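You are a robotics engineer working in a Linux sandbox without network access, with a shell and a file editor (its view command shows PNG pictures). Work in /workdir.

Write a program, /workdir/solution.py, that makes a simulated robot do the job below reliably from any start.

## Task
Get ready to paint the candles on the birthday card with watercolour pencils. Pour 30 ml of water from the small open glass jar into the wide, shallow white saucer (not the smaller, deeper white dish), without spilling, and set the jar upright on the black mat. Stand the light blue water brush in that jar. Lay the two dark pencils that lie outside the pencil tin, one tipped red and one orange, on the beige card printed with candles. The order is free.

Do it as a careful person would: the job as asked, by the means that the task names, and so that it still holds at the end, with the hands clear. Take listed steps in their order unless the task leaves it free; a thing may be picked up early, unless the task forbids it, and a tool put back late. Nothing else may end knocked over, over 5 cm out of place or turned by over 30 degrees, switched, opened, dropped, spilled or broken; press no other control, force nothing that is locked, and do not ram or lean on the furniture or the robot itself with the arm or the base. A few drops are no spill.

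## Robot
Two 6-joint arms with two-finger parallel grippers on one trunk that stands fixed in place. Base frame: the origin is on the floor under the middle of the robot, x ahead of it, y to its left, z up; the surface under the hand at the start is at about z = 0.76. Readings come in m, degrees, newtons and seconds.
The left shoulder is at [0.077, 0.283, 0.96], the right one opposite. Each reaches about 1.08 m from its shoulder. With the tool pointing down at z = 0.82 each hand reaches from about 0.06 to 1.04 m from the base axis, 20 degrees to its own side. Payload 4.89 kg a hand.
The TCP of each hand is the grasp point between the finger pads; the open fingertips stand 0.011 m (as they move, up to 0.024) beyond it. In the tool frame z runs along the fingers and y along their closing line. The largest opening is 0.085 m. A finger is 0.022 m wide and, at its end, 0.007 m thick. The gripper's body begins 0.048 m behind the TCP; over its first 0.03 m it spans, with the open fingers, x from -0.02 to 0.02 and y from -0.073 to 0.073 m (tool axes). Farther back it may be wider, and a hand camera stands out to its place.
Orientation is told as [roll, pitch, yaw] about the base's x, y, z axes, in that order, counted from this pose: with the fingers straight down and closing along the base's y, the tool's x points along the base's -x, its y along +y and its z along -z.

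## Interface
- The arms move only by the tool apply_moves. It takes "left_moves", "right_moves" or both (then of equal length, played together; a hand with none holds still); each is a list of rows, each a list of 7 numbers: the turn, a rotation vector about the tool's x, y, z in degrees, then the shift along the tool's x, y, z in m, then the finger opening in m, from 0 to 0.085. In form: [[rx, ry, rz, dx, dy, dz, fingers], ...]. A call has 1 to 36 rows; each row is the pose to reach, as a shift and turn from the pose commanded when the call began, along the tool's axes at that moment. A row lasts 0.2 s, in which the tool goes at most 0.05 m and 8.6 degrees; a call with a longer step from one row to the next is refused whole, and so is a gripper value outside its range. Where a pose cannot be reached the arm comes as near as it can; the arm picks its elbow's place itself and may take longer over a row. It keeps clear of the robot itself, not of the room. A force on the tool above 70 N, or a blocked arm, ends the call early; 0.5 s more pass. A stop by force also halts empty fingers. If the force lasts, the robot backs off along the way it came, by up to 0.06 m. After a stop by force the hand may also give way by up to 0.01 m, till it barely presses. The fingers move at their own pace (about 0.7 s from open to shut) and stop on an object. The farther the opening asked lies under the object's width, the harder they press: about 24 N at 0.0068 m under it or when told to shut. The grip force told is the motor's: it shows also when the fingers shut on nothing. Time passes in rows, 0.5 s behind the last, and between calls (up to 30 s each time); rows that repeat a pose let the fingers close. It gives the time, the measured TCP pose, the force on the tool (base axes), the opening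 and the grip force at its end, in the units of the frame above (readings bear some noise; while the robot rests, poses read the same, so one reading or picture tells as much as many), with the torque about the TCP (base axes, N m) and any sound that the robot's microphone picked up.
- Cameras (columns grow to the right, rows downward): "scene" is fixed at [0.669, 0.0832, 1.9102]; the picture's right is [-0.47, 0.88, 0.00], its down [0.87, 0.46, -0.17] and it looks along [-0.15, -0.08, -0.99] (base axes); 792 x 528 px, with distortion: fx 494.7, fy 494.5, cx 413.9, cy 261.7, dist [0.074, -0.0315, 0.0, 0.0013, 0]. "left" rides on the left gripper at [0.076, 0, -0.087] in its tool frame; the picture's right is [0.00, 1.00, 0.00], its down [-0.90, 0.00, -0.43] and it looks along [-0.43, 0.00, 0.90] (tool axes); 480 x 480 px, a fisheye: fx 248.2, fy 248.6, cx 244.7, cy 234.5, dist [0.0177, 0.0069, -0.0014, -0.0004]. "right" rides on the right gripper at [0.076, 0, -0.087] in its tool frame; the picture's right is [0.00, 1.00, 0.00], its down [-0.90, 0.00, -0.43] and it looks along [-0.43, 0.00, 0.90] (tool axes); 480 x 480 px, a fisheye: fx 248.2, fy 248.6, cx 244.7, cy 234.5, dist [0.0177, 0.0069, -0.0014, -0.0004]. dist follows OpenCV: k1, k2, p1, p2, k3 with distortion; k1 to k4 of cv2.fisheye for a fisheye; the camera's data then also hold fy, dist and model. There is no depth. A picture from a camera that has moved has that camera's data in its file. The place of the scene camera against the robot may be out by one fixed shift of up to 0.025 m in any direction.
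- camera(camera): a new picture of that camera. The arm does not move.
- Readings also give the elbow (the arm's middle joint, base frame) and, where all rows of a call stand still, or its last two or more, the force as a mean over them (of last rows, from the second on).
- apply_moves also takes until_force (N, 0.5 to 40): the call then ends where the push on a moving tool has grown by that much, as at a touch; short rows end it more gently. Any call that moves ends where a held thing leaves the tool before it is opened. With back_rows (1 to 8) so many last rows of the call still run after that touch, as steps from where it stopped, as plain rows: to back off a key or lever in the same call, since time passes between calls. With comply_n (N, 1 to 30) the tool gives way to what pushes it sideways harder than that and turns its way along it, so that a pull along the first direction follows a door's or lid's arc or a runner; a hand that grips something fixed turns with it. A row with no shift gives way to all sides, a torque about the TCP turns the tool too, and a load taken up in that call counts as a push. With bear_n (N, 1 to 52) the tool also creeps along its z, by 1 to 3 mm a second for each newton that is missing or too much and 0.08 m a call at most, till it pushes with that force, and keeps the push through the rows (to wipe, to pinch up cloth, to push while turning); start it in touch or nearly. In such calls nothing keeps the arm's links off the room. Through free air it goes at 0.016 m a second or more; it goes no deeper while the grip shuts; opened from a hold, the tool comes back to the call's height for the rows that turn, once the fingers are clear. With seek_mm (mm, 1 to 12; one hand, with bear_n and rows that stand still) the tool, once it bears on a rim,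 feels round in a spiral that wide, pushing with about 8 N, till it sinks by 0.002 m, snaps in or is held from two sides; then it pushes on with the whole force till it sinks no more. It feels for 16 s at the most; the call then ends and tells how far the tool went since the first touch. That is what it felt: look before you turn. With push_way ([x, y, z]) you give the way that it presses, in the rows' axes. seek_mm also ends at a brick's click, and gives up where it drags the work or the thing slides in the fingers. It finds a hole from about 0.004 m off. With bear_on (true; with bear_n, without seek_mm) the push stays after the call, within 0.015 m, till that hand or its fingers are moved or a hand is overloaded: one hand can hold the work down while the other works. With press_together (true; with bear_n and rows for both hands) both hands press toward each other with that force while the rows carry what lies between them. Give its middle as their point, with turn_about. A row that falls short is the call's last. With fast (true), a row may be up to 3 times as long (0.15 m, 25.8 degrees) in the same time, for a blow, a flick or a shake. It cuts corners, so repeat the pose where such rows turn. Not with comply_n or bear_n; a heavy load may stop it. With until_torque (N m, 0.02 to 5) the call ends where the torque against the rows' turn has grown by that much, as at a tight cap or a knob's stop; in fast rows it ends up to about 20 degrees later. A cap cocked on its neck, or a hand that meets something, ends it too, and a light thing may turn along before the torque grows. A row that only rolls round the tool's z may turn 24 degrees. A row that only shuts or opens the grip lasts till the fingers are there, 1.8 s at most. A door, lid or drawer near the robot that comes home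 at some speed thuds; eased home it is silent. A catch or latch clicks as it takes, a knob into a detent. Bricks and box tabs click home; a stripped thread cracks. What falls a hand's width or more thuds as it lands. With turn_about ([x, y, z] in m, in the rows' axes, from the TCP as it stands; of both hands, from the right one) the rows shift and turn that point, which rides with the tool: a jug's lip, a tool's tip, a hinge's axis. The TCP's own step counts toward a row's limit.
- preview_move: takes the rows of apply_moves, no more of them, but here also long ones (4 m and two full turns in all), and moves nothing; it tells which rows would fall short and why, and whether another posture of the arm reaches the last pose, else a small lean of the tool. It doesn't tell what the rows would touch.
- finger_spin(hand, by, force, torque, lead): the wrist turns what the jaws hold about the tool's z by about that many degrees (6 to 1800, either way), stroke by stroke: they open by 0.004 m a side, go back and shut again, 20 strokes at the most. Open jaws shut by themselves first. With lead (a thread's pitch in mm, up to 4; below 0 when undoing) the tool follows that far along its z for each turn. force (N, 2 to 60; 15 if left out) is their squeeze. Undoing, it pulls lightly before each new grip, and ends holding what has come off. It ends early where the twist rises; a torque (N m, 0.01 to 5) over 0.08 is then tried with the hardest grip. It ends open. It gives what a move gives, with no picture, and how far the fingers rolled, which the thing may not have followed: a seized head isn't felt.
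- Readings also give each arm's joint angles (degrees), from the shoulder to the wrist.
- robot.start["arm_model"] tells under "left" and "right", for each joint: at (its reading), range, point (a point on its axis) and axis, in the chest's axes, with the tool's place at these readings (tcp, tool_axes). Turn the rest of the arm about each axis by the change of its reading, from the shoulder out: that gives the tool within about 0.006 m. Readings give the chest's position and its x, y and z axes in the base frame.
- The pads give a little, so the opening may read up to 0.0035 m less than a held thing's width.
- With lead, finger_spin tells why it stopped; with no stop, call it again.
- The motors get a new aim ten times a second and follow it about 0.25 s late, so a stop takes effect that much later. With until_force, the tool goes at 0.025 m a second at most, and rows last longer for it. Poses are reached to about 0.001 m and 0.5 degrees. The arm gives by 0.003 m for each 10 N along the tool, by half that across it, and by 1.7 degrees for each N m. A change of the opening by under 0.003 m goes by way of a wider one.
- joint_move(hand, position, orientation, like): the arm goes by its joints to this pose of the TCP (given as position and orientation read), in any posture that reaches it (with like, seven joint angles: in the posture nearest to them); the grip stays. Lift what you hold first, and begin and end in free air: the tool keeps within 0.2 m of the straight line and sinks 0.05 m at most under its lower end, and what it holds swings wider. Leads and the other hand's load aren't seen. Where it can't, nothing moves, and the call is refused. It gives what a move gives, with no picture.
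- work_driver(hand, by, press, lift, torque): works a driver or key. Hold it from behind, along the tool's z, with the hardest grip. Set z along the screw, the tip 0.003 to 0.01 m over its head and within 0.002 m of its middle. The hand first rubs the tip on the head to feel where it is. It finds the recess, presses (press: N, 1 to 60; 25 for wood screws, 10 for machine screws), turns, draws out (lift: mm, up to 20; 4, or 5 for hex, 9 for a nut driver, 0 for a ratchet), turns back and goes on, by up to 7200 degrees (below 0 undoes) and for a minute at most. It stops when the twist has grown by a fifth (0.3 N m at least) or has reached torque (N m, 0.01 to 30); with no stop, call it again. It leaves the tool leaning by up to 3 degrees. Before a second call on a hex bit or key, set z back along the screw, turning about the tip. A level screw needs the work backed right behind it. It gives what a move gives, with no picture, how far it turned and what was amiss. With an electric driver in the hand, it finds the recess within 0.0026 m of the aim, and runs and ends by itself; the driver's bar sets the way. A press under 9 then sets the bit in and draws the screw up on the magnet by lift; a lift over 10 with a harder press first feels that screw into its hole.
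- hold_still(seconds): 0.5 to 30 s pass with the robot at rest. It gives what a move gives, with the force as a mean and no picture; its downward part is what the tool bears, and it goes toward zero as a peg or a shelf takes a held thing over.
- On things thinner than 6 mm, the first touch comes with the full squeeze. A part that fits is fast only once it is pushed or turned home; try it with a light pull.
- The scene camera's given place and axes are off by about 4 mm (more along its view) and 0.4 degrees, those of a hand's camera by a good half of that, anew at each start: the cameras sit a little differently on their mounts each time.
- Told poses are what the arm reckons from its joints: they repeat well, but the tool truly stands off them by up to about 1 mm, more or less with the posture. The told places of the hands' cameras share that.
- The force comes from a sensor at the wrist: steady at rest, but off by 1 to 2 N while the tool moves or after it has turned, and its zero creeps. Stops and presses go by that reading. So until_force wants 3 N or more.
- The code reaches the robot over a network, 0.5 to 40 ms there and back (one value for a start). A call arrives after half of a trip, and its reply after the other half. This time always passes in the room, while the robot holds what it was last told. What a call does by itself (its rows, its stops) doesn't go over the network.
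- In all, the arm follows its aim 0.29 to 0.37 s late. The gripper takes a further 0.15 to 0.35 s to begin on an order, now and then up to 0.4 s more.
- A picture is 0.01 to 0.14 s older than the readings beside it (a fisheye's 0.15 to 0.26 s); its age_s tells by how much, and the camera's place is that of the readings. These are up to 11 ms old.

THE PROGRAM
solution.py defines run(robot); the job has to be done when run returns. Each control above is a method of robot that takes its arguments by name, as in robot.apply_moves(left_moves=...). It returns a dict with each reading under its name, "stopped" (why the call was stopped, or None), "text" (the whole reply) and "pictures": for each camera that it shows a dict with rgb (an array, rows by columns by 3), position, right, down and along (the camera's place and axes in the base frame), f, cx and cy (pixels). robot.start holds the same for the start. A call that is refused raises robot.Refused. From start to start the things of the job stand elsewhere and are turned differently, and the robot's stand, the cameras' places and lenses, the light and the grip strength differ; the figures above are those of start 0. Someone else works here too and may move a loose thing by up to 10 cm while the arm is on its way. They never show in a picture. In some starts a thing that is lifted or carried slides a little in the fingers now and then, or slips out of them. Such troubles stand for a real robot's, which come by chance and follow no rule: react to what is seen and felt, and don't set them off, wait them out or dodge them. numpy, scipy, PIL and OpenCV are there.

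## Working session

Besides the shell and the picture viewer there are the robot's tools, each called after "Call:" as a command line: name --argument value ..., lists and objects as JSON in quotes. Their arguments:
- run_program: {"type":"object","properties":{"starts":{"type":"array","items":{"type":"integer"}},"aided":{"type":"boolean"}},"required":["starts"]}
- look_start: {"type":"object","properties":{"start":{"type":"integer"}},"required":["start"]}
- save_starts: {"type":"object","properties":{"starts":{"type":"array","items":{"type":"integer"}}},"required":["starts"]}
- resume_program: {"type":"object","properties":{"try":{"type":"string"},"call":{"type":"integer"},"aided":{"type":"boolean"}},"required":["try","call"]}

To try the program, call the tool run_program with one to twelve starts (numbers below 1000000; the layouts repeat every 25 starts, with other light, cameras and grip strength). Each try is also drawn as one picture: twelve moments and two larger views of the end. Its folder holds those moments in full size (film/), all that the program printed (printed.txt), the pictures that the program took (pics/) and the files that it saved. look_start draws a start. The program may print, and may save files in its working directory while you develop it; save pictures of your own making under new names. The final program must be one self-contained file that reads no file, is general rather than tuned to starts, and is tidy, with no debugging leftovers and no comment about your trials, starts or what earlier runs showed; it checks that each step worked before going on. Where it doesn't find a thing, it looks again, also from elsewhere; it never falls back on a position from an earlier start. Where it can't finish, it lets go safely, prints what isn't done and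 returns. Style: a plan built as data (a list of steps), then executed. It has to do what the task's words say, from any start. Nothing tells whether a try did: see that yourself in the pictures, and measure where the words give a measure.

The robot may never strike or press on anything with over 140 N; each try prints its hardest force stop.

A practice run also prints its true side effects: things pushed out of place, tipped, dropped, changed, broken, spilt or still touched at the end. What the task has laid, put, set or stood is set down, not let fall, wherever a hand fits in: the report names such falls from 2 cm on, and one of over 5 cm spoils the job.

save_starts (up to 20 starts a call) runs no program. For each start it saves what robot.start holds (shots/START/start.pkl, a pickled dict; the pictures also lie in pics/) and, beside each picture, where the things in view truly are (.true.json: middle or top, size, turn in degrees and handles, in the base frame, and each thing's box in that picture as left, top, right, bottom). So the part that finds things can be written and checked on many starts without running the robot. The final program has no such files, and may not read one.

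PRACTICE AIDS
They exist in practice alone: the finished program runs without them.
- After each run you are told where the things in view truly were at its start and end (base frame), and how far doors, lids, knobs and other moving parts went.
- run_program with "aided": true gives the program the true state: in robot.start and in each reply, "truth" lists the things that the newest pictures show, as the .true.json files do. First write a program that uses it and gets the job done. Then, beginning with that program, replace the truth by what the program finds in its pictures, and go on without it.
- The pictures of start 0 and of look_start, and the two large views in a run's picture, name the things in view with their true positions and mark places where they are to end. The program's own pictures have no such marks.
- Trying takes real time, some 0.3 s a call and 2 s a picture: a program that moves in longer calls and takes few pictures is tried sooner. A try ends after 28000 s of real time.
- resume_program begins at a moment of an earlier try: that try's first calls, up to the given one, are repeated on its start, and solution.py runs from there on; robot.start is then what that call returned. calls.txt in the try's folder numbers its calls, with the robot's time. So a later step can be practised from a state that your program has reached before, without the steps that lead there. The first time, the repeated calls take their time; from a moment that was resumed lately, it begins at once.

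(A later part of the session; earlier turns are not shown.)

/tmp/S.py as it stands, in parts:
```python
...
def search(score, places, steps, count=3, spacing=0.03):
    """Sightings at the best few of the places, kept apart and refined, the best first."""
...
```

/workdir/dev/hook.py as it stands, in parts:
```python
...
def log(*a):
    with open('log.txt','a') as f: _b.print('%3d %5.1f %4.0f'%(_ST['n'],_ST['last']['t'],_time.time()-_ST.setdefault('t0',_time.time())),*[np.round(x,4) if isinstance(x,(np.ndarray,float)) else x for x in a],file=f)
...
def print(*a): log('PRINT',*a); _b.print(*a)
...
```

Call:
run_program --starts '[1,2,4,10,16,17]' --aided true

```text
start 1: the program ran to its end; ended at 241 s after 169 calls; force stops 0; side effects: none; picture: runs/011_start1/film.png
truly, at the start (base frame, m): water jar middle [1.002, 0.062, 0.788], turned -106.0 degrees; mixing saucer middle [0.677, -0.128, 0.768], turned -91.0 degrees; craft mat top [0.838, 0.287, 0.762], turned -90.0 degrees; water brush middle [0.712, 0.222, 0.769], turned -84.0 degrees; scarlet pencil middle [0.415, 0.183, 0.763], turned -76.0 degrees; birthday card middle [0.85, 0.235, 0.763], its own corners [[0.731, 0.283, 0.763], [0.757, 0.146, 0.763], [0.969, 0.186, 0.763], [0.943, 0.323, 0.763]], 100% lying open; orange pencil middle [0.531, -0.062, 0.763], turned -38.0 degrees; sponge middle [0.66, -0.27, 0.776]; yellow pencil middle [0.745, 0.509, 0.769], turned -119.0 degrees; lemon pencil middle [0.738, 0.514, 0.769], turned -119.0 degrees; cherry pencil middle [0.767, 0.497, 0.769], turned -119.0 degrees; small spray bottle trigger middle [0.791, -0.48, 0.94], turned to -0.0 degrees (shut 0.0, open 20.0); magenta pencil middle [0.774, 0.493, 0.769], turned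 -119.0 degrees; crimson pencil middle [0.781, 0.49, 0.769], turned -119.0 degrees; violet pencil middle [0.788, 0.484, 0.769], turned -119.0 degrees; indigo pencil middle [0.795, 0.481, 0.769], turned -119.0 degrees
truly, at the end (base frame, m): water jar middle [0.689, 0.339, 0.788], turned -86.0 degrees; mixing saucer middle [0.677, -0.128, 0.768], turned -91.0 degrees; craft mat top [0.838, 0.287, 0.762], turned -90.0 degrees; water brush middle [0.694, 0.368, 0.82], turned -98.0 degrees; scarlet pencil middle [0.851, 0.217, 0.767], turned 11.0 degrees; birthday card middle [0.85, 0.235, 0.763], its own corners [[0.731, 0.283, 0.763], [0.757, 0.146, 0.763], [0.969, 0.186, 0.763], [0.943, 0.323, 0.763]], 100% lying open; orange pencil middle [0.847, 0.254, 0.767], turned 11.0 degrees; paint rag middle [0.665, -0.435, 0.762], its own corners [[0.595, -0.373, 0.76], [0.594, -0.38, 0.762], [0.598, -0.379, 0.764], [0.602, -0.375, 0.765]], 27% lying open
truly, parts that move: small spray bottle trigger turns from 0 (shut) to 20 (open) degrees: -0 at the start, -0 to -0 on the way, -0 at the end; heat tool switch slides from 0 (shut) to 12 (open) mm: 0 at the start, 0 to 0 on the way, 0 at the end
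Done; about 30 ml poured.

start 2: the program ran to its end; ended at 254 s after 175 calls; force stops 0; side effects: none; picture: runs/011_start2/film.png
truly, at the start (base frame, m): water jar middle [0.973, -0.041, 0.788], turned 26.0 degrees; mixing saucer middle [0.675, -0.24, 0.768], turned -90.0 degrees; craft mat top [0.838, 0.187, 0.762], turned -90.0 degrees; water brush middle [0.712, 0.123, 0.769], turned -86.0 degrees; scarlet pencil middle [0.347, 0.187, 0.763], turned 85.0 degrees; birthday card middle [0.85, 0.135, 0.763], its own corners [[0.731, 0.184, 0.763], [0.757, 0.046, 0.763], [0.969, 0.086, 0.763], [0.943, 0.223, 0.763]], 100% lying open; orange pencil middle [0.481, 0.042, 0.763], turned 52.0 degrees; brush cap middle [0.65, -0.107, 0.768], turned 10.0 degrees; sponge middle [0.66, -0.37, 0.776]
truly, at the end (base frame, m): water jar middle [0.691, 0.238, 0.788], turned 6.0 degrees; mixing saucer middle [0.675, -0.24, 0.768], turned -90.0 degrees; craft mat top [0.838, 0.188, 0.762], turned -90.0 degrees; water brush middle [0.692, 0.267, 0.82], turned -95.0 degrees; scarlet pencil middle [0.846, 0.156, 0.767], turned 10.0 degrees; birthday card middle [0.85, 0.135, 0.763], its own corners [[0.731, 0.184, 0.763], [0.757, 0.046, 0.763], [0.969, 0.086, 0.763], [0.943, 0.223, 0.763]], 100% lying open; orange pencil middle [0.856, 0.115, 0.767], turned 11.0 degrees; paint rag middle [0.665, -0.535, 0.762], its own corners [[0.595, -0.473, 0.76], [0.594, -0.48, 0.762], [0.598, -0.479, 0.764], [0.602, -0.475, 0.765]], 27% lying open; sponge middle [0.66, -0.37, 0.776]
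truly, parts that move: small spray bottle trigger turns from 0 (shut) to 20 (open) degrees: -0 at the start, -0 to -0 on the way, -0 at the end; heat tool switch slides from 0 (shut) to 12 (open) mm: 0 at the start, 0 to 0 on the way, 0 at the end
Done; about 30 ml poured.

start 4: the program ran to its end; ended at 233 s after 166 calls; force stops 0; side effects: none; picture: runs/011_start4/film.png
truly, at the start (base frame, m): water jar middle [0.969, -0.159, 0.788], turned 120.0 degrees; mixing saucer middle [0.626, -0.293, 0.768], turned 97.0 degrees; craft mat top [0.838, 0.137, 0.762], turned -90.0 degrees; water brush middle [0.712, 0.072, 0.769], turned -86.0 degrees; scarlet pencil middle [0.432, 0.389, 0.763], turned 146.0 degrees; birthday card middle [0.85, 0.085, 0.763], its own corners [[0.731, 0.133, 0.763], [0.757, -0.004, 0.763], [0.969, 0.036, 0.763], [0.943, 0.173, 0.763]], 100% lying open; orange pencil middle [0.463, -0.288, 0.763], turned 93.0 degrees; brush cap middle [0.65, -0.157, 0.768], turned 10.0 degrees; lemon pencil middle [0.738, 0.364, 0.769], turned -119.0 degrees; yellow pencil middle [0.745, 0.359, 0.769], turned -119.0 degrees; cherry pencil middle [0.767, 0.347, 0.769], turned -119.0 degrees; magenta pencil middle [0.774, 0.343, 0.769], turned -119.0 degrees; crimson pencil middle [0.781, 0.34, 0.769], turned -119.0 degrees; violet pencil middle [0.788, 0.334, 0.769], turned -119.0 degrees; indigo pencil middle [0.795, 0.331, 0.769], turned -119.0 degrees; cobalt pencil middle [0.804, 0.329, 0.769], turned -119.0 degrees
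truly, at the end (base frame, m): water jar middle [0.68, 0.176, 0.788], turned 145.0 degrees; mixing saucer middle [0.626, -0.293, 0.768], turned 97.0 degrees; craft mat top [0.838, 0.137, 0.762], turned -90.0 degrees; water brush middle [0.686, 0.205, 0.82], turned -84.0 degrees; scarlet pencil middle [0.853, 0.065, 0.767], turned -170.0 degrees; birthday card middle [0.85, 0.085, 0.763], its own corners [[0.731, 0.133, 0.763], [0.757, -0.004, 0.763], [0.969, 0.036, 0.763], [0.943, 0.173, 0.763]], 100% lying open; orange pencil middle [0.844, 0.104, 0.767], turned -169.0 degrees; sponge middle [0.66, -0.42, 0.776]; paint rag middle [0.665, -0.585, 0.762], its own corners [[0.595, -0.523, 0.76], [0.594, -0.53, 0.762], [0.598, -0.529, 0.764], [0.601, -0.525, 0.765]], 27% lying open; small spray bottle trigger middle [0.791, -0.63, 0.94], turned to -0.0 degrees (shut 0.0, open 20.0)
truly, parts that move: small spray bottle trigger turns from 0 (shut) to 20 (open) degrees: -0 at the start, -0 to -0 on the way, -0 at the end; heat tool switch slides from 0 (shut) to 12 (open) mm: 0 at the start, 0 to 0 on the way, 0 at the end
Done; about 30 ml poured.

start 10: the program ran to its end; ended at 218 s after 158 calls; force stops 0; side effects: none; picture: runs/011_start10/film.png
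truly, at the start (base frame, m): water jar middle [0.816, -0.121, 0.788], turned 167.0 degrees; mixing saucer middle [0.7, -0.239, 0.768], turned -89.0 degrees; craft mat top [0.838, 0.187, 0.762], turned -90.0 degrees; water brush middle [0.712, 0.122, 0.769], turned -96.0 degrees; scarlet pencil middle [0.416, 0.224, 0.763], turned 163.0 degrees; birthday card middle [0.85, 0.135, 0.763], its own corners [[0.731, 0.183, 0.763], [0.757, 0.046, 0.763], [0.969, 0.086, 0.763], [0.943, 0.223, 0.763]], 100% lying open; orange pencil middle [0.41, 0.06, 0.763], turned -169.0 degrees; lemon pencil middle [0.738, 0.414, 0.769], turned -119.0 degrees; yellow pencil middle [0.745, 0.409, 0.769], turned -119.0 degrees; cherry pencil middle [0.767, 0.397, 0.769], turned -119.0 degrees; magenta pencil middle [0.774, 0.393, 0.769], turned -119.0 degrees; crimson pencil middle [0.781, 0.39, 0.769], turned -119.0 degrees; violet pencil middle [0.788, 0.384, 0.769], turned -119.0 degrees; indigo pencil middle [0.795, 0.381, 0.769], turned -119.0 degrees; brush cap middle [0.65, -0.107, 0.768], turned 10.0 degrees; cobalt pencil middle [0.804, 0.379, 0.769], turned -119.0 degrees
truly, at the end (base frame, m): water jar middle [0.682, 0.23, 0.788], turned -164.0 degrees; mixing saucer middle [0.7, -0.239, 0.768], turned -89.0 degrees; craft mat top [0.838, 0.187, 0.762], turned -90.0 degrees; water brush middle [0.684, 0.26, 0.819], turned -87.0 degrees; scarlet pencil middle [0.853, 0.113, 0.767], turned -170.0 degrees; birthday card middle [0.85, 0.135, 0.763], its own corners [[0.731, 0.183, 0.763], [0.757, 0.046, 0.763], [0.969, 0.086, 0.763], [0.943, 0.223, 0.763]], 100% lying open; orange pencil middle [0.846, 0.151, 0.767], turned -169.0 degrees; paint rag middle [0.665, -0.535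, 0.762], its own corners [[0.595, -0.473, 0.76], [0.594, -0.48, 0.762], [0.598, -0.479, 0.764], [0.602, -0.475, 0.765]], 27% lying open; sponge middle [0.66, -0.37, 0.776]; small spray bottle trigger middle [0.791, -0.58, 0.94], turned to -0.0 degrees (shut 0.0, open 20.0)
truly, parts that move: small spray bottle trigger turns from 0 (shut) to 20 (open) degrees: -0 at the start, -0 to -0 on the way, -0 at the end; heat tool switch slides from 0 (shut) to 12 (open) mm: 0 at the start, 0 to 0 on the way, 0 at the end
Done; about 30 ml poured.

start 16: the program ran to its end; ended at 232 s after 166 calls; force stops 0; side effects: none; picture: runs/011_start16/film.png
truly, at the start (base frame, m): water jar middle [0.948, 0.028, 0.789], turned 118.0 degrees; mixing saucer middle [0.715, -0.243, 0.768], turned -19.0 degrees; craft mat top [0.938, 0.187, 0.762], turned -90.0 degrees; water brush middle [0.812, 0.122, 0.769], turned -95.0 degrees; scarlet pencil middle [0.678, 0.25, 0.763], turned -95.0 degrees; birthday card middle [0.95, 0.135, 0.763], its own corners [[0.831, 0.183, 0.763], [0.857, 0.046, 0.763], [1.069, 0.086, 0.763], [1.043, 0.223, 0.763]], 100% lying open; orange pencil middle [0.478, -0.069, 0.763], turned -95.0 degrees; brush cap middle [0.75, -0.107, 0.768], turned 10.0 degrees; sponge middle [0.76, -0.37, 0.776]
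truly, at the end (base frame, m): water jar middle [0.784, 0.23, 0.788], turned 133.0 degrees; mixing saucer middle [0.715, -0.243, 0.768], turned -19.0 degrees; craft mat top [0.938, 0.187, 0.762], turned -90.0 degrees; water brush middle [0.787, 0.259, 0.82], turned -124.0 degrees; scarlet pencil middle [0.946, 0.156, 0.767], turned -171.0 degrees; birthday card middle [0.95, 0.136, 0.763], its own corners [[0.831, 0.186, 0.763], [0.856, 0.048, 0.763], [1.068, 0.086, 0.763], [1.044, 0.224, 0.763]], 100% lying open; orange pencil middle [0.95, 0.115, 0.767], turned 11.0 degrees
truly, parts that move: heat tool switch slides from 0 (shut) to 12 (open) mm: 0 at the start, 0 to 0 on the way, 0 at the end; small spray bottle trigger turns from 0 (shut) to 20 (open) degrees: -0 at the start, -0 to -0 on the way, -0 at the end
Done; about 30 ml poured.

start 17: the program ran to its end; ended at 236 s after 173 calls; force stops 0; side effects: none; picture: runs/011_start17/film.png
truly, at the start (base frame, m): water jar middle [0.884, 0.166, 0.788], turned -98.0 degrees; mixing saucer middle [0.516, -0.206, 0.768], turned -93.0 degrees; craft mat top [0.688, 0.237, 0.762], turned -90.0 degrees; water brush middle [0.562, 0.172, 0.769], turned -81.0 degrees; scarlet pencil middle [0.284, 0.207, 0.763], turned 104.0 degrees; birthday card middle [0.7, 0.185, 0.763], its own corners [[0.581, 0.233, 0.763], [0.607, 0.096, 0.763], [0.819, 0.136, 0.763], [0.793, 0.273, 0.763]], 100% lying open; orange pencil middle [0.222, 0.025, 0.763], turned 106.0 degrees; crimson pencil middle [0.631, 0.44, 0.769], turned -119.0 degrees; violet pencil middle [0.638, 0.435, 0.769], turned -119.0 degrees; cobalt pencil middle [0.654, 0.429, 0.769], turned -119.0 degrees; indigo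 pencil middle [0.645, 0.431, 0.769], turned -119.0 degrees; magenta pencil middle [0.624, 0.443, 0.769], turned -119.0 degrees; navy pencil middle [0.66, 0.423, 0.769], turned -119.0 degrees; cherry pencil middle [0.617, 0.447, 0.769], turned -119.0 degrees; slate pencil middle [0.667, 0.419, 0.769], turned -119.0 degrees; teal pencil middle [0.674, 0.415, 0.769], turned -119.0 degrees
truly, at the end (base frame, m): water jar middle [0.535, 0.279, 0.788], turned -88.0 degrees; mixing saucer middle [0.516, -0.206, 0.768], turned -93.0 degrees; craft mat top [0.688, 0.237, 0.762], turned -90.0 degrees; water brush middle [0.536, 0.308, 0.82], turned -94.0 degrees; scarlet pencil middle [0.695, 0.203, 0.767], turned -168.0 degrees; birthday card middle [0.7, 0.185, 0.763], its own corners [[0.581, 0.233, 0.763], [0.607, 0.096, 0.763], [0.819, 0.136, 0.763], [0.793, 0.273, 0.763]], 100% lying open; orange pencil middle [0.702, 0.163, 0.767], turned -170.0 degrees; small spray bottle trigger middle [0.641, -0.53, 0.94], turned to -0.0 degrees (shut 0.0, open 20.0); paint rag middle [0.515, -0.485, 0.762], its own corners [[0.445, -0.423, 0.76], [0.444, -0.43, 0.762], [0.448, -0.429, 0.764], [0.452, -0.425, 0.765]], 27% lying open; lemon pencil middle [0.588, 0.464, 0.769], turned -119.0 degrees; yellow pencil middle [0.595, 0.459, 0.769], turned -119.0 degrees; small spray bottle middle [0.67, -0.54, 0.872], turned -20.0 degrees; sponge middle [0.51, -0.32, 0.776]; cherry pencil middle [0.617, 0.447, 0.769], turned -119.0 degrees; magenta pencil middle [0.624, 0.443, 0.769], turned -119.0 degrees; crimson pencil middle [0.631, 0.44, 0.769], turned -119.0 degrees
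truly, parts that move: small spray bottle trigger turns from 0 (shut) to 20 (open) degrees: -0 at the start, -0 to -0 on the way, -0 at the end; heat tool switch slides from 0 (shut) to 12 (open) mm: 0 at the start, 0 to 0 on the way, 0 at the end
Done; about 30 ml poured.
```

```bash
cd /workdir; cat > dev/lg.py <<'E'
import sys,re,glob
for d in sorted(sum((glob.glob('/workdir/runs/'+p) for p in sys.argv[1:]),[])):
    print('==',d.split('/')[-1]); last=None
    for l in open(d+'/log.txt'):
        l=l.rstrip(); m=re.search(r'hold \S+ \[(.*)\] tilt (\d+) hand (\S+)',l)
        if m:
            v=[float(x) for x in m[1].split()]+[abs(float(m[2])-abs(float(m[3])))]
            if last is None or 'take_jar' in l or max(abs(a-b) for a,b in zip(v,last))>1.6: print(l); last=v
            continue
        m=re.search(r'sight (\w+).* s(\S+) err (\d+)',l)
        if m:
            last=None
            if int(m[3])<(8 if m[1]=='mat' else 4) and float(m[2])>{'jar':0.38,'mat':0.65}.get(m[1],0.83): continue
        print(re.sub(r'the force on the tool changed by.*line, .*?\[','touch [',l)[:170])
E
python dev/lg.py '011*'
```

```text
== 011_start1
 26  60.6   60   hold pour_water [ 0. -0.  3.] tilt 0 hand 0.0 gap 0.0736 y-15 p-25
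 93 126.3  345 STOP stopped in row 14 (left hand): touch [0.0, 0.7, 0.0] [0.7, 0.8, 0.3]
169 240.6  562 PRINT Done; about 30 ml poured.
== 011_start10
 14  23.1   -0 sight mat 6 [0.833 0.181] 0 s0.76 err 8 1.6s
 14  23.1    2 sight card 6 [0.848 0.132] 10 s0.94 err 4 2.2s
 24  46.4   48   hold pour_water [0. 0. 5.] tilt 0 hand 0.0 gap 0.0744 y10 p-25
 81 101.3  298 STOP stopped in row 15 (right hand): touch [0.7, 0.0, 0.7] [-0.7, -0.4, 0.5]
111 147.1  388 sight pencil 1 [0.41  0.056] -169 s1.00 err 4 0.1s
158 217.6  527 PRINT Done; about 30 ml poured.
== 011_start16
 14  22.1    5 sight jar 6 [0.939 0.027] 0 s0.37 err 9 3.9s
 24  47.9   44   hold pour_water [2. 1. 5.] tilt 0 hand 0.0 gap 0.0729 y20 p-25
 89 110.5  327 STOP stopped in row 15 (right hand): touch [0.3, 0.0, 0.1] [0.6, 0.9, 0.7]
166 231.9  541 PRINT Done; about 30 ml poured.
== 011_start17
 26  61.0   54   hold pour_water [0. 1. 5.] tilt 0 hand 0.0 gap 0.0736 y-10 p-25
 97 125.9  330 STOP stopped in row 15 (left hand): touch [0.7, 0.4, 0.5] [-0.5, 0.1, 0.2]
173 235.9  529 PRINT Done; about 30 ml poured.
== 011_start2
 33  65.2   70   hold pour_water [ 1. -1.  4.] tilt 0 hand 0.0 gap 0.0724 y60 p-25
 98 129.5  368 STOP stopped in row 15 (right hand): touch [-0.5, -0.2, 0.6] [0.2, 0.5, 0.7]
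174 250.4  584 sight jar 1 [0.69  0.239] 0 s0.38 err 1 0.1s
175 254.4  587 PRINT Done; about 30 ml poured.
== 011_start4
 14  22.2    7 sight jar 6 [ 0.973 -0.16 ] 0 s0.48 err 4 4.7s
 24  47.9   47   hold pour_water [1. 0. 4.] tilt 0 hand 0.0 gap 0.0736 y10 p-25
 89 110.5  316 STOP stopped in row 15 (right hand): touch [-0.2, -0.2, -0.3] [-0.5, 0.3, 0.7]
141 193.1  475 sight brush 1 [0.709 0.075] 88 s0.98 err 4 0.1s
166 233.1  534 PRINT Done; about 30 ml poured.
```

```bash
cd /workdir; wc -l dev/*.py; cat dev/mk.sh; cat dev/p0_head.py dev/p1a_view.py
```

```text
   66 dev/base.py
   54 dev/data.py
   23 dev/e1.py
   25 dev/e2.py
   37 dev/e3.py
   26 dev/e4.py
   35 dev/e5.py
  110 dev/e6.py
    8 dev/ed.py
    9 dev/ev.py
   49 dev/hook.py
   14 dev/lg.py
   13 dev/mont.py
   69 dev/p0_head.py
  162 dev/p1a_view.py
  219 dev/p1b_find.py
  144 dev/p2_arm.py
  155 dev/p3_desk.py
  191 dev/p4_jar.py
  163 dev/p5_rods.py
   66 dev/p6_plan.py
    5 dev/show.py
   12 dev/stub.py
    8 dev/t.py
   18 dev/t_col.py
   14 dev/t_hold.py
 1695 total
#!/bin/bash
cd /workdir/dev; cat p0*.py p1*.py p2*.py p3*.py p4*.py p5*.py p6*.py $@ > ../solution.py; python -c "
import ast;ast.parse(open('/workdir/solution.py').read())"; wc -l ../solution.py
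"""Gets a craft table ready for painting a birthday card with watercolour pencils.

The job is a list of steps (make_plan) that execute() works through. Things are found with the hand
cameras: roughly from high up, then again from close by just before they are touched. Lengths are
in metres and angles in degrees, in the base frame unless a name or comment says otherwise.
"""
from collections import namedtuple
from functools import partial
from itertools import product

import cv2
import numpy as np
from scipy import ndimage, optimize
from scipy.spatial.transform import Rotation

TABLE_Z, MAT_Z, CARD_Z = 0.7595, 0.762, 0.763

JAR_RADIUS, JAR_HEIGHT = 0.037, 0.052
JAR_FLOOR, JAR_BORE = 0.0085, 0.0335       # height of the inner floor, inner radius
SAUCER_RADIUS, SAUCER_HEIGHT = 0.056, 0.014
MAT_SIZE, CARD_SIZE = (0.444, 0.695), (0.216, 0.140)
MAT_RULING = 0.0126                        # spacing of the lines printed on the mat
PENCIL_LENGTH, PENCIL_WIDTH = 0.172, 0.0075
BRUSH_LENGTH, BRUSH_WIDTH = 0.155, 0.013
BRUSH_HOLD = 0.098                         # from the butt; this part stays outside the jar

Pose = namedtuple("Pose", "at yaw pitch")            # of a TCP whose closing line is level
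Sighting = namedtuple("Sighting", "at angle score")  # a thing's middle (x, y) and its heading
Step = namedtuple("Step", "goal action check needs")


class Trouble(Exception):
    """Something did not go as intended; the step may be tried again."""


def heading(angle):
    return np.array([np.cos(np.radians(angle)), np.sin(np.radians(angle))])


def bearing(vector):
    return np.degrees(np.arctan2(vector[1], vector[0]))


def wrap(angle, period=360):
    return (angle + period / 2) % period - period / 2


def point(xy, z):
    return np.array([xy[0], xy[1], z], float)


def distance(a, b):
    return float(np.linalg.norm(np.subtract(a, b)))


def turn(yaw, pitch=0.0):
    """Rotation that tips forward by pitch and then swings round the vertical by yaw."""
    (cy, sy), (cp, sp) = heading(yaw), heading(pitch)
    return np.array([[cy * cp, -sy, cy * sp], [sy * cp, cy, sy * sp], [-sp, 0.0, cp]])


def raised(pose, by):
    return pose._replace(at=pose.at + [0, 0, by])


def between(a, b, share):
    return Pose(*(u + (v - u) * share for u, v in zip(a, b)))


# -------------------------------------------------------------------------------------- pictures

# Logarithms of brightness, red over blue and red over green: their differences do not depend on
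# how bright the room is.
Tones = namedtuple("Tones", "light warmth redness seen")


class View:
    """One picture of a hand camera, with the geometry of the camera and the hand."""

    FIELD = 1.05        # radians from the optical axis

    def __init__(self, picture, arm):
        self.lens, self.gap = picture, arm.gap
        self.tcp, self.tool_axes = arm.measured()
        self.axes = np.array([picture["right"], picture["down"], picture["along"]], float).T
        self.calibrate(arm)

    def calibrate(self, arm):
        """Applies what is known of this camera's true place and colour cast."""
        self.eye = self.lens["position"] + self.tool_axes @ arm.camera_offset
        self.rgb = np.float32(self.lens["rgb"] * arm.white_balance)
        red, green, blue = cv2.split(np.log(self.rgb + 8))
        rays = self.rays()
        clear = (rays @ self.axes[:, 2] > np.cos(self.FIELD)) & ~self.meets_hand(rays)
        self.tones = np.float32(np.dstack([np.log(self.rgb.mean(-1) + 8), red - blue, red - green, clear]))

    def spread(self, angle):
        return angle * np.polyval([*self.lens["dist"][::-1], 1], angle ** 2)

    def rays(self):
        """The direction in which each pixel looks."""
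        rows, columns = np.indices(self.rgb.shape[:2])
        x, y = (columns - self.lens["cx"]) / self.lens["f"], (rows - self.lens["cy"]) / self.lens["fy"]
        radius, angles = np.maximum(np.hypot(x, y), 1e-9), np.linspace(0, 1.5, 300)
        angle = np.interp(radius, self.spread(angles), angles)
        return np.dstack([x * np.sin(angle) / radius, y * np.sin(angle) / radius, np.cos(angle)]) @ self.axes.T

    def meets_hand(self, rays):
        eye, rays = (self.eye - self.tcp) @ self.tool_axes, rays @ self.tool_axes
        hidden = np.zeros(rays.shape[:-1], bool)
        for x in (0.014, 0.004, -0.004, -0.012):
            reach = (x - eye[0]) / np.minimum(rays[..., 0], -1e-6)
            y, z = np.abs(eye[1] + reach * rays[..., 1]) - self.gap / 2, eye[2] + reach * rays[..., 2]
            finger = (z < 0.026 - 1.6 * self.gap ** 2) & (y > -0.003) & ((y < 0.02) | (z < -0.01))
            hidden |= finger | (z < -0.04) | ((z < -0.022) & (y > -0.014))
        return hidden

    def hide(self, points):
        """Marks what lies behind the convex body through these points as unseen."""
        outline = cv2.convexHull(np.int32(np.column_stack(self.pixels(points))))
        self.tones[cv2.fillConvexPoly(np.zeros(self.rgb.shape[:2], np.uint8), outline, 1) > 0, 3] = 0

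    def pixels(self, points):
        x, y, z = np.moveaxis(np.float32((points - self.eye) @ self.axes), -1, 0)
        side = np.maximum(np.hypot(x, y), 1e-9)
        scale = np.float32(self.spread(np.minimum(np.arctan2(side, z), 1.5)) / side)
        return (np.float32(self.lens["cx"] + self.lens["f"] * x * scale),
                np.float32(self.lens["cy"] + self.lens["fy"] * y * scale))

    def sample(self, points):
        """Tones at a two-dimensional array of points."""
        *tones, clear = cv2.split(cv2.remap(self.tones, *self.pixels(points), cv2.INTER_LINEAR))
        return Tones(*tones, clear > 0.99)

    def probe(self, shape, places):
        """Tones of a shape's points (along, across, z), a row for each place (x, y, heading)."""
        x, y, angle = np.atleast_2d(places).T[..., None]
        (cos, sin), (along, across, z) = heading(angle), shape.T
        return self.sample(np.stack(np.broadcast_arrays(
            x + cos * along - sin * across, y + sin * along + cos * across, z), axis=-1))

    def grain(self, xy):
        """About how much of the table one pixel spans at xy."""
        return distance(self.eye, point(xy, MAT_Z)) / self.lens["f"]


def grid(*axes):
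    """Every combination of the values along the axes, one a row."""
    return np.stack(np.meshgrid(*axes, indexing="ij"), axis=-1).reshape(-1, len(axes)).astype(float)


def rings(profile, angles):
    """Points at these angles on level circles, given as (radius, z), circle by circle."""
    radius, z = np.array(profile, float).T[..., None]
    cos, sin = heading(angles)
    return np.stack(np.broadcast_arrays(radius * cos, radius * sin, z), axis=-1).reshape(-1, 3)


def ramp(value, low, high):
    return np.clip((value - low) / (high - low), 0.0, 1.0)


def share(values, seen, least=0.6):
    """Mean of what is seen of each row; it fades where less than the least part is seen."""
    return (values * seen).mean(-1) / np.maximum(seen.mean(-1), least)


def refine(score, guess, steps, rounds=4):
    """Climbs from guess to a maximum of score in ever finer steps. Returns its place and height."""
    best, moves = np.array(guess, float), grid(*([0, -step, step] if step else [0] for step in steps))
    for _ in range(10 * rounds):
        scores = score(best + moves)
        best += moves[np.argmax(scores)]
        if np.argmax(scores) == 0:
            moves, rounds = moves / 2, rounds - 1
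            if not rounds:
                break
    return best, float(scores.max())


def search(score, places, steps, count=3, spacing=0.03):
    """Sightings at the best few of the places, kept apart and refined, the best first."""
    if not len(places):
        return []
    scores = np.concatenate([score(part) for part in np.array_split(places, len(places) // 1500 + 1)])
    found = []
    while len(found) < count and scores.max() > -np.inf:
        guess = places[np.argmax(scores)]
        scores[np.linalg.norm(places[:, :2] - guess[:2], axis=1) < spacing] = -np.inf
        best, height = refine(score, guess, steps)
        found.append(Sighting(best[:2], wrap(best[2]), height))
    return sorted(found, key=lambda sighting: -sighting.score)


def around(xy, reach):
    return [(middle - reach, middle + reach) for middle in xy[:2]]


def spots(area, cell, *more):
    return grid(*(np.arange(low, high, cell) for low, high in area), *more)


def camera_shift(views):
    """How far a hand camera sits from its told place (tool axes), by the outline of its fingers."""
    half, margin, parts = views[0].gap / 2, 0.0015, np.linspace(0.1, 0.9, 10)[:, None]
    corners = np.array([[0.011, half + 0.006, 0.011], [0.011, half, 0.011],
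                        [-0.011, half, 0.011], [-0.011, half, -0.0265]])
    outline = np.vstack([a + parts * (b - a) for a, b in zip(corners, corners[1:])])
    outward = np.repeat([[0, 0, margin], [0, 0, margin], [-margin, 0, 0]], len(parts), axis=0)

    def contrast(shifts):
        total = 0.0
        for view, finger, side in product(views, ([1, 1, 1], [1, -1, 1]), (1, -1)):
            points = (outline + side * outward) * finger - shifts[:, None]
            total += side * np.exp(view.sample(view.tcp + points @ view.tool_axes.T).light).mean(1)
        return total

    shifts = grid(*[np.arange(-0.01, 0.0101, 0.001)] * 3)
    return refine(contrast, shifts[np.argmax(contrast(shifts))], [0.0005] * 3, rounds=2)[0]


def colour_gains(view):
    """Gains that make the brightest patch on the table, the white paper, neutral."""
    x, y = np.mgrid[0.5:1.05:0.004, -0.3:0.4:0.004]
    table = view.sample(np.dstack([x, y, np.full_like(x, MAT_Z)]))
    level = cv2.erode((table.light - np.abs(table.warmth)) * table.seen, np.ones((9, 9)))
    paper = level >= np.percentile(level, 99)
    gains = np.exp([0.0, np.median(table.redness[paper]), np.median(table.warmth[paper])])
    return gains / gains.mean()
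```

```bash
cd /workdir; cat dev/p1b_find.py
```

```text
# --------------------------------------------------------------------------------------- finders
# Each takes a view and an area ((x from, to), (y from, to)) and returns sightings, the best first.

def outline_score(view, outline, margins, measure, least):
    """Scores places by how the tones just inside outline(0) differ from those just outside."""
    inner, outer = (np.vstack([outline(side * margin) for margin in margins]) for side in (-1, 1))

    def score(places):
        thing, ground = view.probe(inner, places), view.probe(outer, places)
        return share(measure(thing, ground), thing.seen & ground.seen, least)
    return score


def rectangle(size, z, margin):
    parts, (length, width) = np.linspace(-0.45, 0.45, 8), size
    return np.vstack([grid(parts * length, [-width / 2 - margin, width / 2 + margin], [z]),
                      grid([-length / 2 - margin, length / 2 + margin], parts * width, [z])])


def find_outline(view, outline, measure, places, cell, spin, floor, least=0.6):
    rough = search(outline_score(view, outline, [cell], measure, least), places, [cell / 2, cell / 2, spin])
    fine = search(outline_score(view, outline, [cell, cell / 2, 0.0015], measure, least),
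                  np.array([[*s.at, s.angle] for s in rough]), [cell / 2, cell / 2, spin])
    return [s._replace(angle=wrap(s.angle, 180)) for s in fine if s.score > floor]


def find_mat(view, area):
    def dark_on_wood(mat, wood):
        return ramp(wood.warmth - mat.warmth, 0.05, 0.2) * ramp(wood.light - mat.light, 0.1, 0.5)

    return find_outline(view, partial(rectangle, MAT_SIZE, MAT_Z), dark_on_wood,
                        spots(area, 0.02, np.arange(-24, 25, 4)), 0.02, 2, floor=0.55)


def find_card(view, area, least=0.6):
    def beige_on_mat(card, mat):
        beige = ramp(card.warmth - card.redness, 0.04, 0.08) * ramp(card.redness, 0.16, 0.11)
        return beige * ramp(card.light - mat.light, 0.1, 0.4)

    return find_outline(view, partial(rectangle, CARD_SIZE, CARD_Z), beige_on_mat,
                        spots(area, 0.015, np.arange(0, 180, 9)), 0.012, 3, 0.65, least)


def find_saucer(view, area, least=0.6):
    """Told from the smaller dish by the size of its white rim."""
    def rim(margin):
        return rings([(SAUCER_RADIUS + margin, TABLE_Z + SAUCER_HEIGHT)], np.arange(0, 360, 7.5))

    def white_on_table(china, table):
        bluer = (china.light - china.warmth) - (table.light - table.warmth)
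        return ramp(bluer, 0.1, 0.35) * ramp(np.abs(china.warmth - china.redness), 0.2, 0.14)

    return find_outline(view, rim, white_on_table, spots(area, 0.005, [0]), 0.005, 0, 0.7, least)


def clear_spots(view, mat):
    """Points of the mat, each with its distance from all that is not bare, ruled mat."""
    cell, (length, width) = 0.002, MAT_SIZE
    x, y = np.mgrid[-length / 2:length / 2:cell, -width / 2:width / 2:cell]
    points = np.dstack([x, y, 0 * x]) @ turn(mat.angle).T + point(mat.at, MAT_Z)
    tones = view.sample(points)
    ground = ndimage.gaussian_filter(ndimage.grey_opening(tones.light, 4), 1)
    lines = tones.light - ndimage.gaussian_filter(tones.light, 3)
    ruling = np.minimum(*(np.abs(ndimage.gaussian_filter(lines * np.exp(2j * np.pi * w / MAT_RULING), 9))
                          for w in (x, y)))
    margin = (np.abs(x) > length / 2 - 0.035) | (np.abs(y) > width / 2 - 0.035)
    bare = (ruling > 0.25 * np.percentile(ruling, 85)) | margin
    bare &= (ground < np.percentile(ground, 95) - 0.6) & tones.seen
    bare &= np.abs(ndimage.gaussian_filter(tones.warmth, 1.5)) < 0.25
    room = cell * ndimage.distance_transform_edt(np.pad(bare, 1))[1:-1, 1:-1]
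    return points[::3, ::3, :2].reshape(-1, 2), room[::3, ::3].ravel()


def rod_score(view, stretches, flank):
    """Scores rods (x, y, heading, z, slope) by stretches of (points along it, measure, weight).
    A measure compares the tones on the rod's middle line with those at one side of it."""
    def score(rods):
        x, y, angle, z, slope = rods.T[..., None]
        (cos, sin), (run, rise), total = heading(angle), heading(slope), 1.0
        for along, measure, weight in stretches:
            middle, left, right = (
                view.sample(np.dstack([x + cos * run * along - sin * side, y + sin * run * along + cos * side,
                                       z + rise * along])) for side in (0, flank, -flank))
            values = np.minimum(measure(middle, left), measure(middle, right))
            total = total * (1 - weight + weight * share(values, middle.seen & left.seen & right.seen))
        return total
    return score


def marks(view, area, z, radius, measure, floor):
    """The places where measure(tones) stands out most from its surroundings."""
    x, y = np.meshgrid(*(np.arange(low - 0.09, high + 0.09, 0.002) for low, high in area), indexing="ij")
    tones = view.sample(np.dstack([x, y, np.full_like(x, z)]))
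    size = 2 * round(radius / 0.002) + 1
    height = ndimage.white_tophat(ndimage.gaussian_filter(measure(tones), size / 8), 2 * size) * tones.seen
    top = (height == ndimage.maximum_filter(height, size)) & (height > floor)
    return np.column_stack([x[top], y[top]])[np.argsort(-height[top])[:60]]


def swung_about(pivots, along, step, z):
    """Level rods at all headings whose point at along lies on one of the pivots."""
    index, offset, angle, z, slope = grid(range(len(pivots)), along, np.arange(0, 360, step), [z], [0]).T
    return np.column_stack([pivots[index.astype(int)] - (offset * heading(angle)).T, angle, z, slope])


def distinct(sightings, area, floor):
    """The good sightings within the area, the best first, each thing once."""
    kept = []
    for new in sorted(sightings, key=lambda sighting: -sighting.score):
        inside = all(low <= value <= high for value, (low, high) in zip(new.at, area))
        if inside and new.score > floor and all(distance(new.at, old.at) > 0.015 for old in kept):
            kept.append(new)
    return kept


def lies_in_tin(view, pencil):
    """Whether a row of dark pencils with vivid caps lies alongside this one."""
    place, sides = [*pencil.at, pencil.angle], np.arange(-28, 29) * 0.002
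    caps = view.probe(grid([0.079], sides, [CARD_Z + 0.002]), place)
    bodies = view.probe(grid(np.linspace(-0.06, 0.06, 13), sides, [CARD_Z + 0.002]), place)
    light = bodies.light.reshape(13, -1).mean(0)
    pencils = ((caps.redness > 0.3) | (caps.warmth < -0.25) | ~caps.seen)[0] & (light < light[28] + 0.4)
    return max(pencils[sides > 0.007].mean(), pencils[sides < -0.007].mean()) > 0.3


def find_pencils(view, area):
    """Lone dark pencils with a red or orange cap; the heading points to the cap."""
    def darker(pencil, ground):
        return np.tanh(np.maximum(ground.light - pencil.light, 0) / 0.4) * ramp(pencil.redness, 0.3, 0.2)

    def redder(cap, ground):
        return np.tanh(np.maximum(cap.redness - np.maximum(ground.redness, 0.1), 0) / 0.2)

    def bare(cone, _):
        return ramp(cone.warmth, 0.1, 0.3)

    z = TABLE_Z + 0.005
    stretches = [(np.linspace(-0.066, 0.066, 23), darker, 1.0), (np.linspace(0.076, 0.082, 3), redder, 0.9),
                 (np.linspace(-0.077, -0.073, 2), bare, 0.4)]
    caps = marks(view, area, z, 0.006, lambda tones: tones.redness, 0.1)
    found = search(rod_score(view, stretches, 0.009), swung_about(caps, [0.079], 2, z),
                   [0.002, 0.002, 1.5, 0, 0], count=6, spacing=0.015)
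    return [pencil for pencil in distinct(found, area, PENCIL_FLOOR) if not lies_in_tin(view, pencil)]


def brush_score(view, origin):
    """Scores rods whose given point lies origin from the butt: a blue barrel, then a white ferrule."""
    def bluer(barrel, ground):
        return np.tanh(np.maximum(np.minimum(ground.warmth, 0) - barrel.warmth, 0) / 0.25)

    def white(ferrule, ground):
        return ramp(np.abs(ferrule.warmth), 0.3, 0.15) * np.tanh(np.abs(ferrule.light - ground.light) / 0.3)

    return rod_score(view, [(np.linspace(0.003, 0.1, 17) - origin, bluer, 1.0),
                            (np.linspace(0.105, 0.13, 7) - origin, white, 0.35)], 0.014)


def find_brush(view, area):
    """The brush lying flat; the heading points from the butt to the bristles."""
    z = MAT_Z + BRUSH_WIDTH / 2
    blues = marks(view, area, z, 0.01, lambda tones: -np.minimum(tones.warmth, 0), 0.12)
    found = search(brush_score(view, BRUSH_LENGTH / 2), swung_about(blues, np.arange(-0.065, 0.02, 0.01), 6, z),
                   [0.004, 0.004, 3, 0, 0], count=4, spacing=0.01)
    return distinct(found, area, BRUSH_FLOOR)


def brush_in_hand(view, pinch):
    """How far the held brush has slid toward its butt, and how steeply it really slopes."""
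    slide, sink, slope = grid(np.arange(-0.012, 0.03, 0.001), [-0.004, 0, 0.004], np.arange(-10, 70) - pinch.pitch).T
    scores = []
    for swing, aside in product((-4, -2, 0, 2, 4), (-0.001, 0.001)):
        run, rise = heading(slope)
        origins = np.column_stack([-slide * run, aside + 0 * run, sink - slide * rise]) @ turn(pinch.yaw).T + pinch.at
        rods = np.column_stack([origins[:, :2], pinch.yaw + swing + 0 * run, origins[:, 2], slope])
        scores.append(brush_score(view, BRUSH_HOLD)(rods))
    best = np.argmax(np.max(scores, axis=0))
    return slide[best], slope[best], np.max(scores)


def brush_stands(view, jar):
    """How well the picture shows the brush leaning out of the jar, its butt on the jar's floor."""
    angle, aside, back, slope = grid(np.arange(0, 360, 3), [-0.008, -0.004, 0, 0.004, 0.008], [0.022, 0.027, 0.032],
                                     [37, 40, 43, 46]).T
    butts = jar.at + (aside * heading(angle + 90) - back * heading(angle)).T
    return brush_score(view, 0.0)(np.column_stack([butts, angle, MAT_Z + 0.0125 + 0 * back, slope])).max()


PENCIL_FLOOR, BRUSH_FLOOR, JAR_SCORE_FLOOR = 0.35, 0.8, 0.2
JAR_RINGS = [*product((0.0305, 0.0335, 0.0365), (0.051, 0.047, 0.043, 0.039, 0.035)), (0.0365, 0.031)]


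def ring_score(view, profile, step, evenness):
    """Scores places by how closely the picture's edges run along these circles round them."""
    light = cv2.GaussianBlur(view.tones[..., 0], (0, 0), 0.7)
    gx, gy = cv2.Scharr(light, -1, 1, 0) / 32, cv2.Scharr(light, -1, 0, 1) / 32
    xx, yy, xy = (cv2.GaussianBlur(part, (0, 0), 0.8) for part in (gx * gx, gy * gy, gx * gy))
    edges = np.dstack([yy - xx, -2 * xy]) * (view.tones[..., 3] / (xx + yy + 0.02 ** 2))[..., None]
    shape = rings(profile, np.arange(0, 360, step)).reshape(len(profile), -1, 3) + [0, 0, MAT_Z]

    def score(places):
        u, v = view.pixels(shape + (places * [1, 1, 0])[:, None, None])
        du, dv = (np.roll(w, -1, axis=-1) - np.roll(w, 1, axis=-1) for w in (u, v))
        u, v, du, dv = (w.reshape(len(places), -1) for w in (u, v, du, dv))
        cos, sin = cv2.split(cv2.remap(edges, u, v, cv2.INTER_LINEAR))
        ways = np.exp(2j * np.arctan2(dv, du))
        ways -= ways.mean(-1, keepdims=True)        # so that parallel stripes score nothing
        sectors = (cos * ways.real + sin * ways.imag).reshape(len(places), len(profile), 12, -1).mean((1, 3))
        return sectors.mean(-1) - evenness * sectors.std(-1)
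    return score


def find_jar(view, area):
    """The clear jar shows as many edges that all run round one upright axis."""
    rough = search(ring_score(view, JAR_RINGS[::3], 10, 1.0), spots(area, 0.005, [0]), [0.002, 0.002, 0])
    fine = ring_score(view, JAR_RINGS, 3, 0.0)
    return [jar._replace(at=search(fine, spots(around(jar.at, 0.006), 0.001, [0]), [0.0005, 0.0005, 0], 1)[0].at)
            for jar in rough if jar.score > JAR_SCORE_FLOOR]
```

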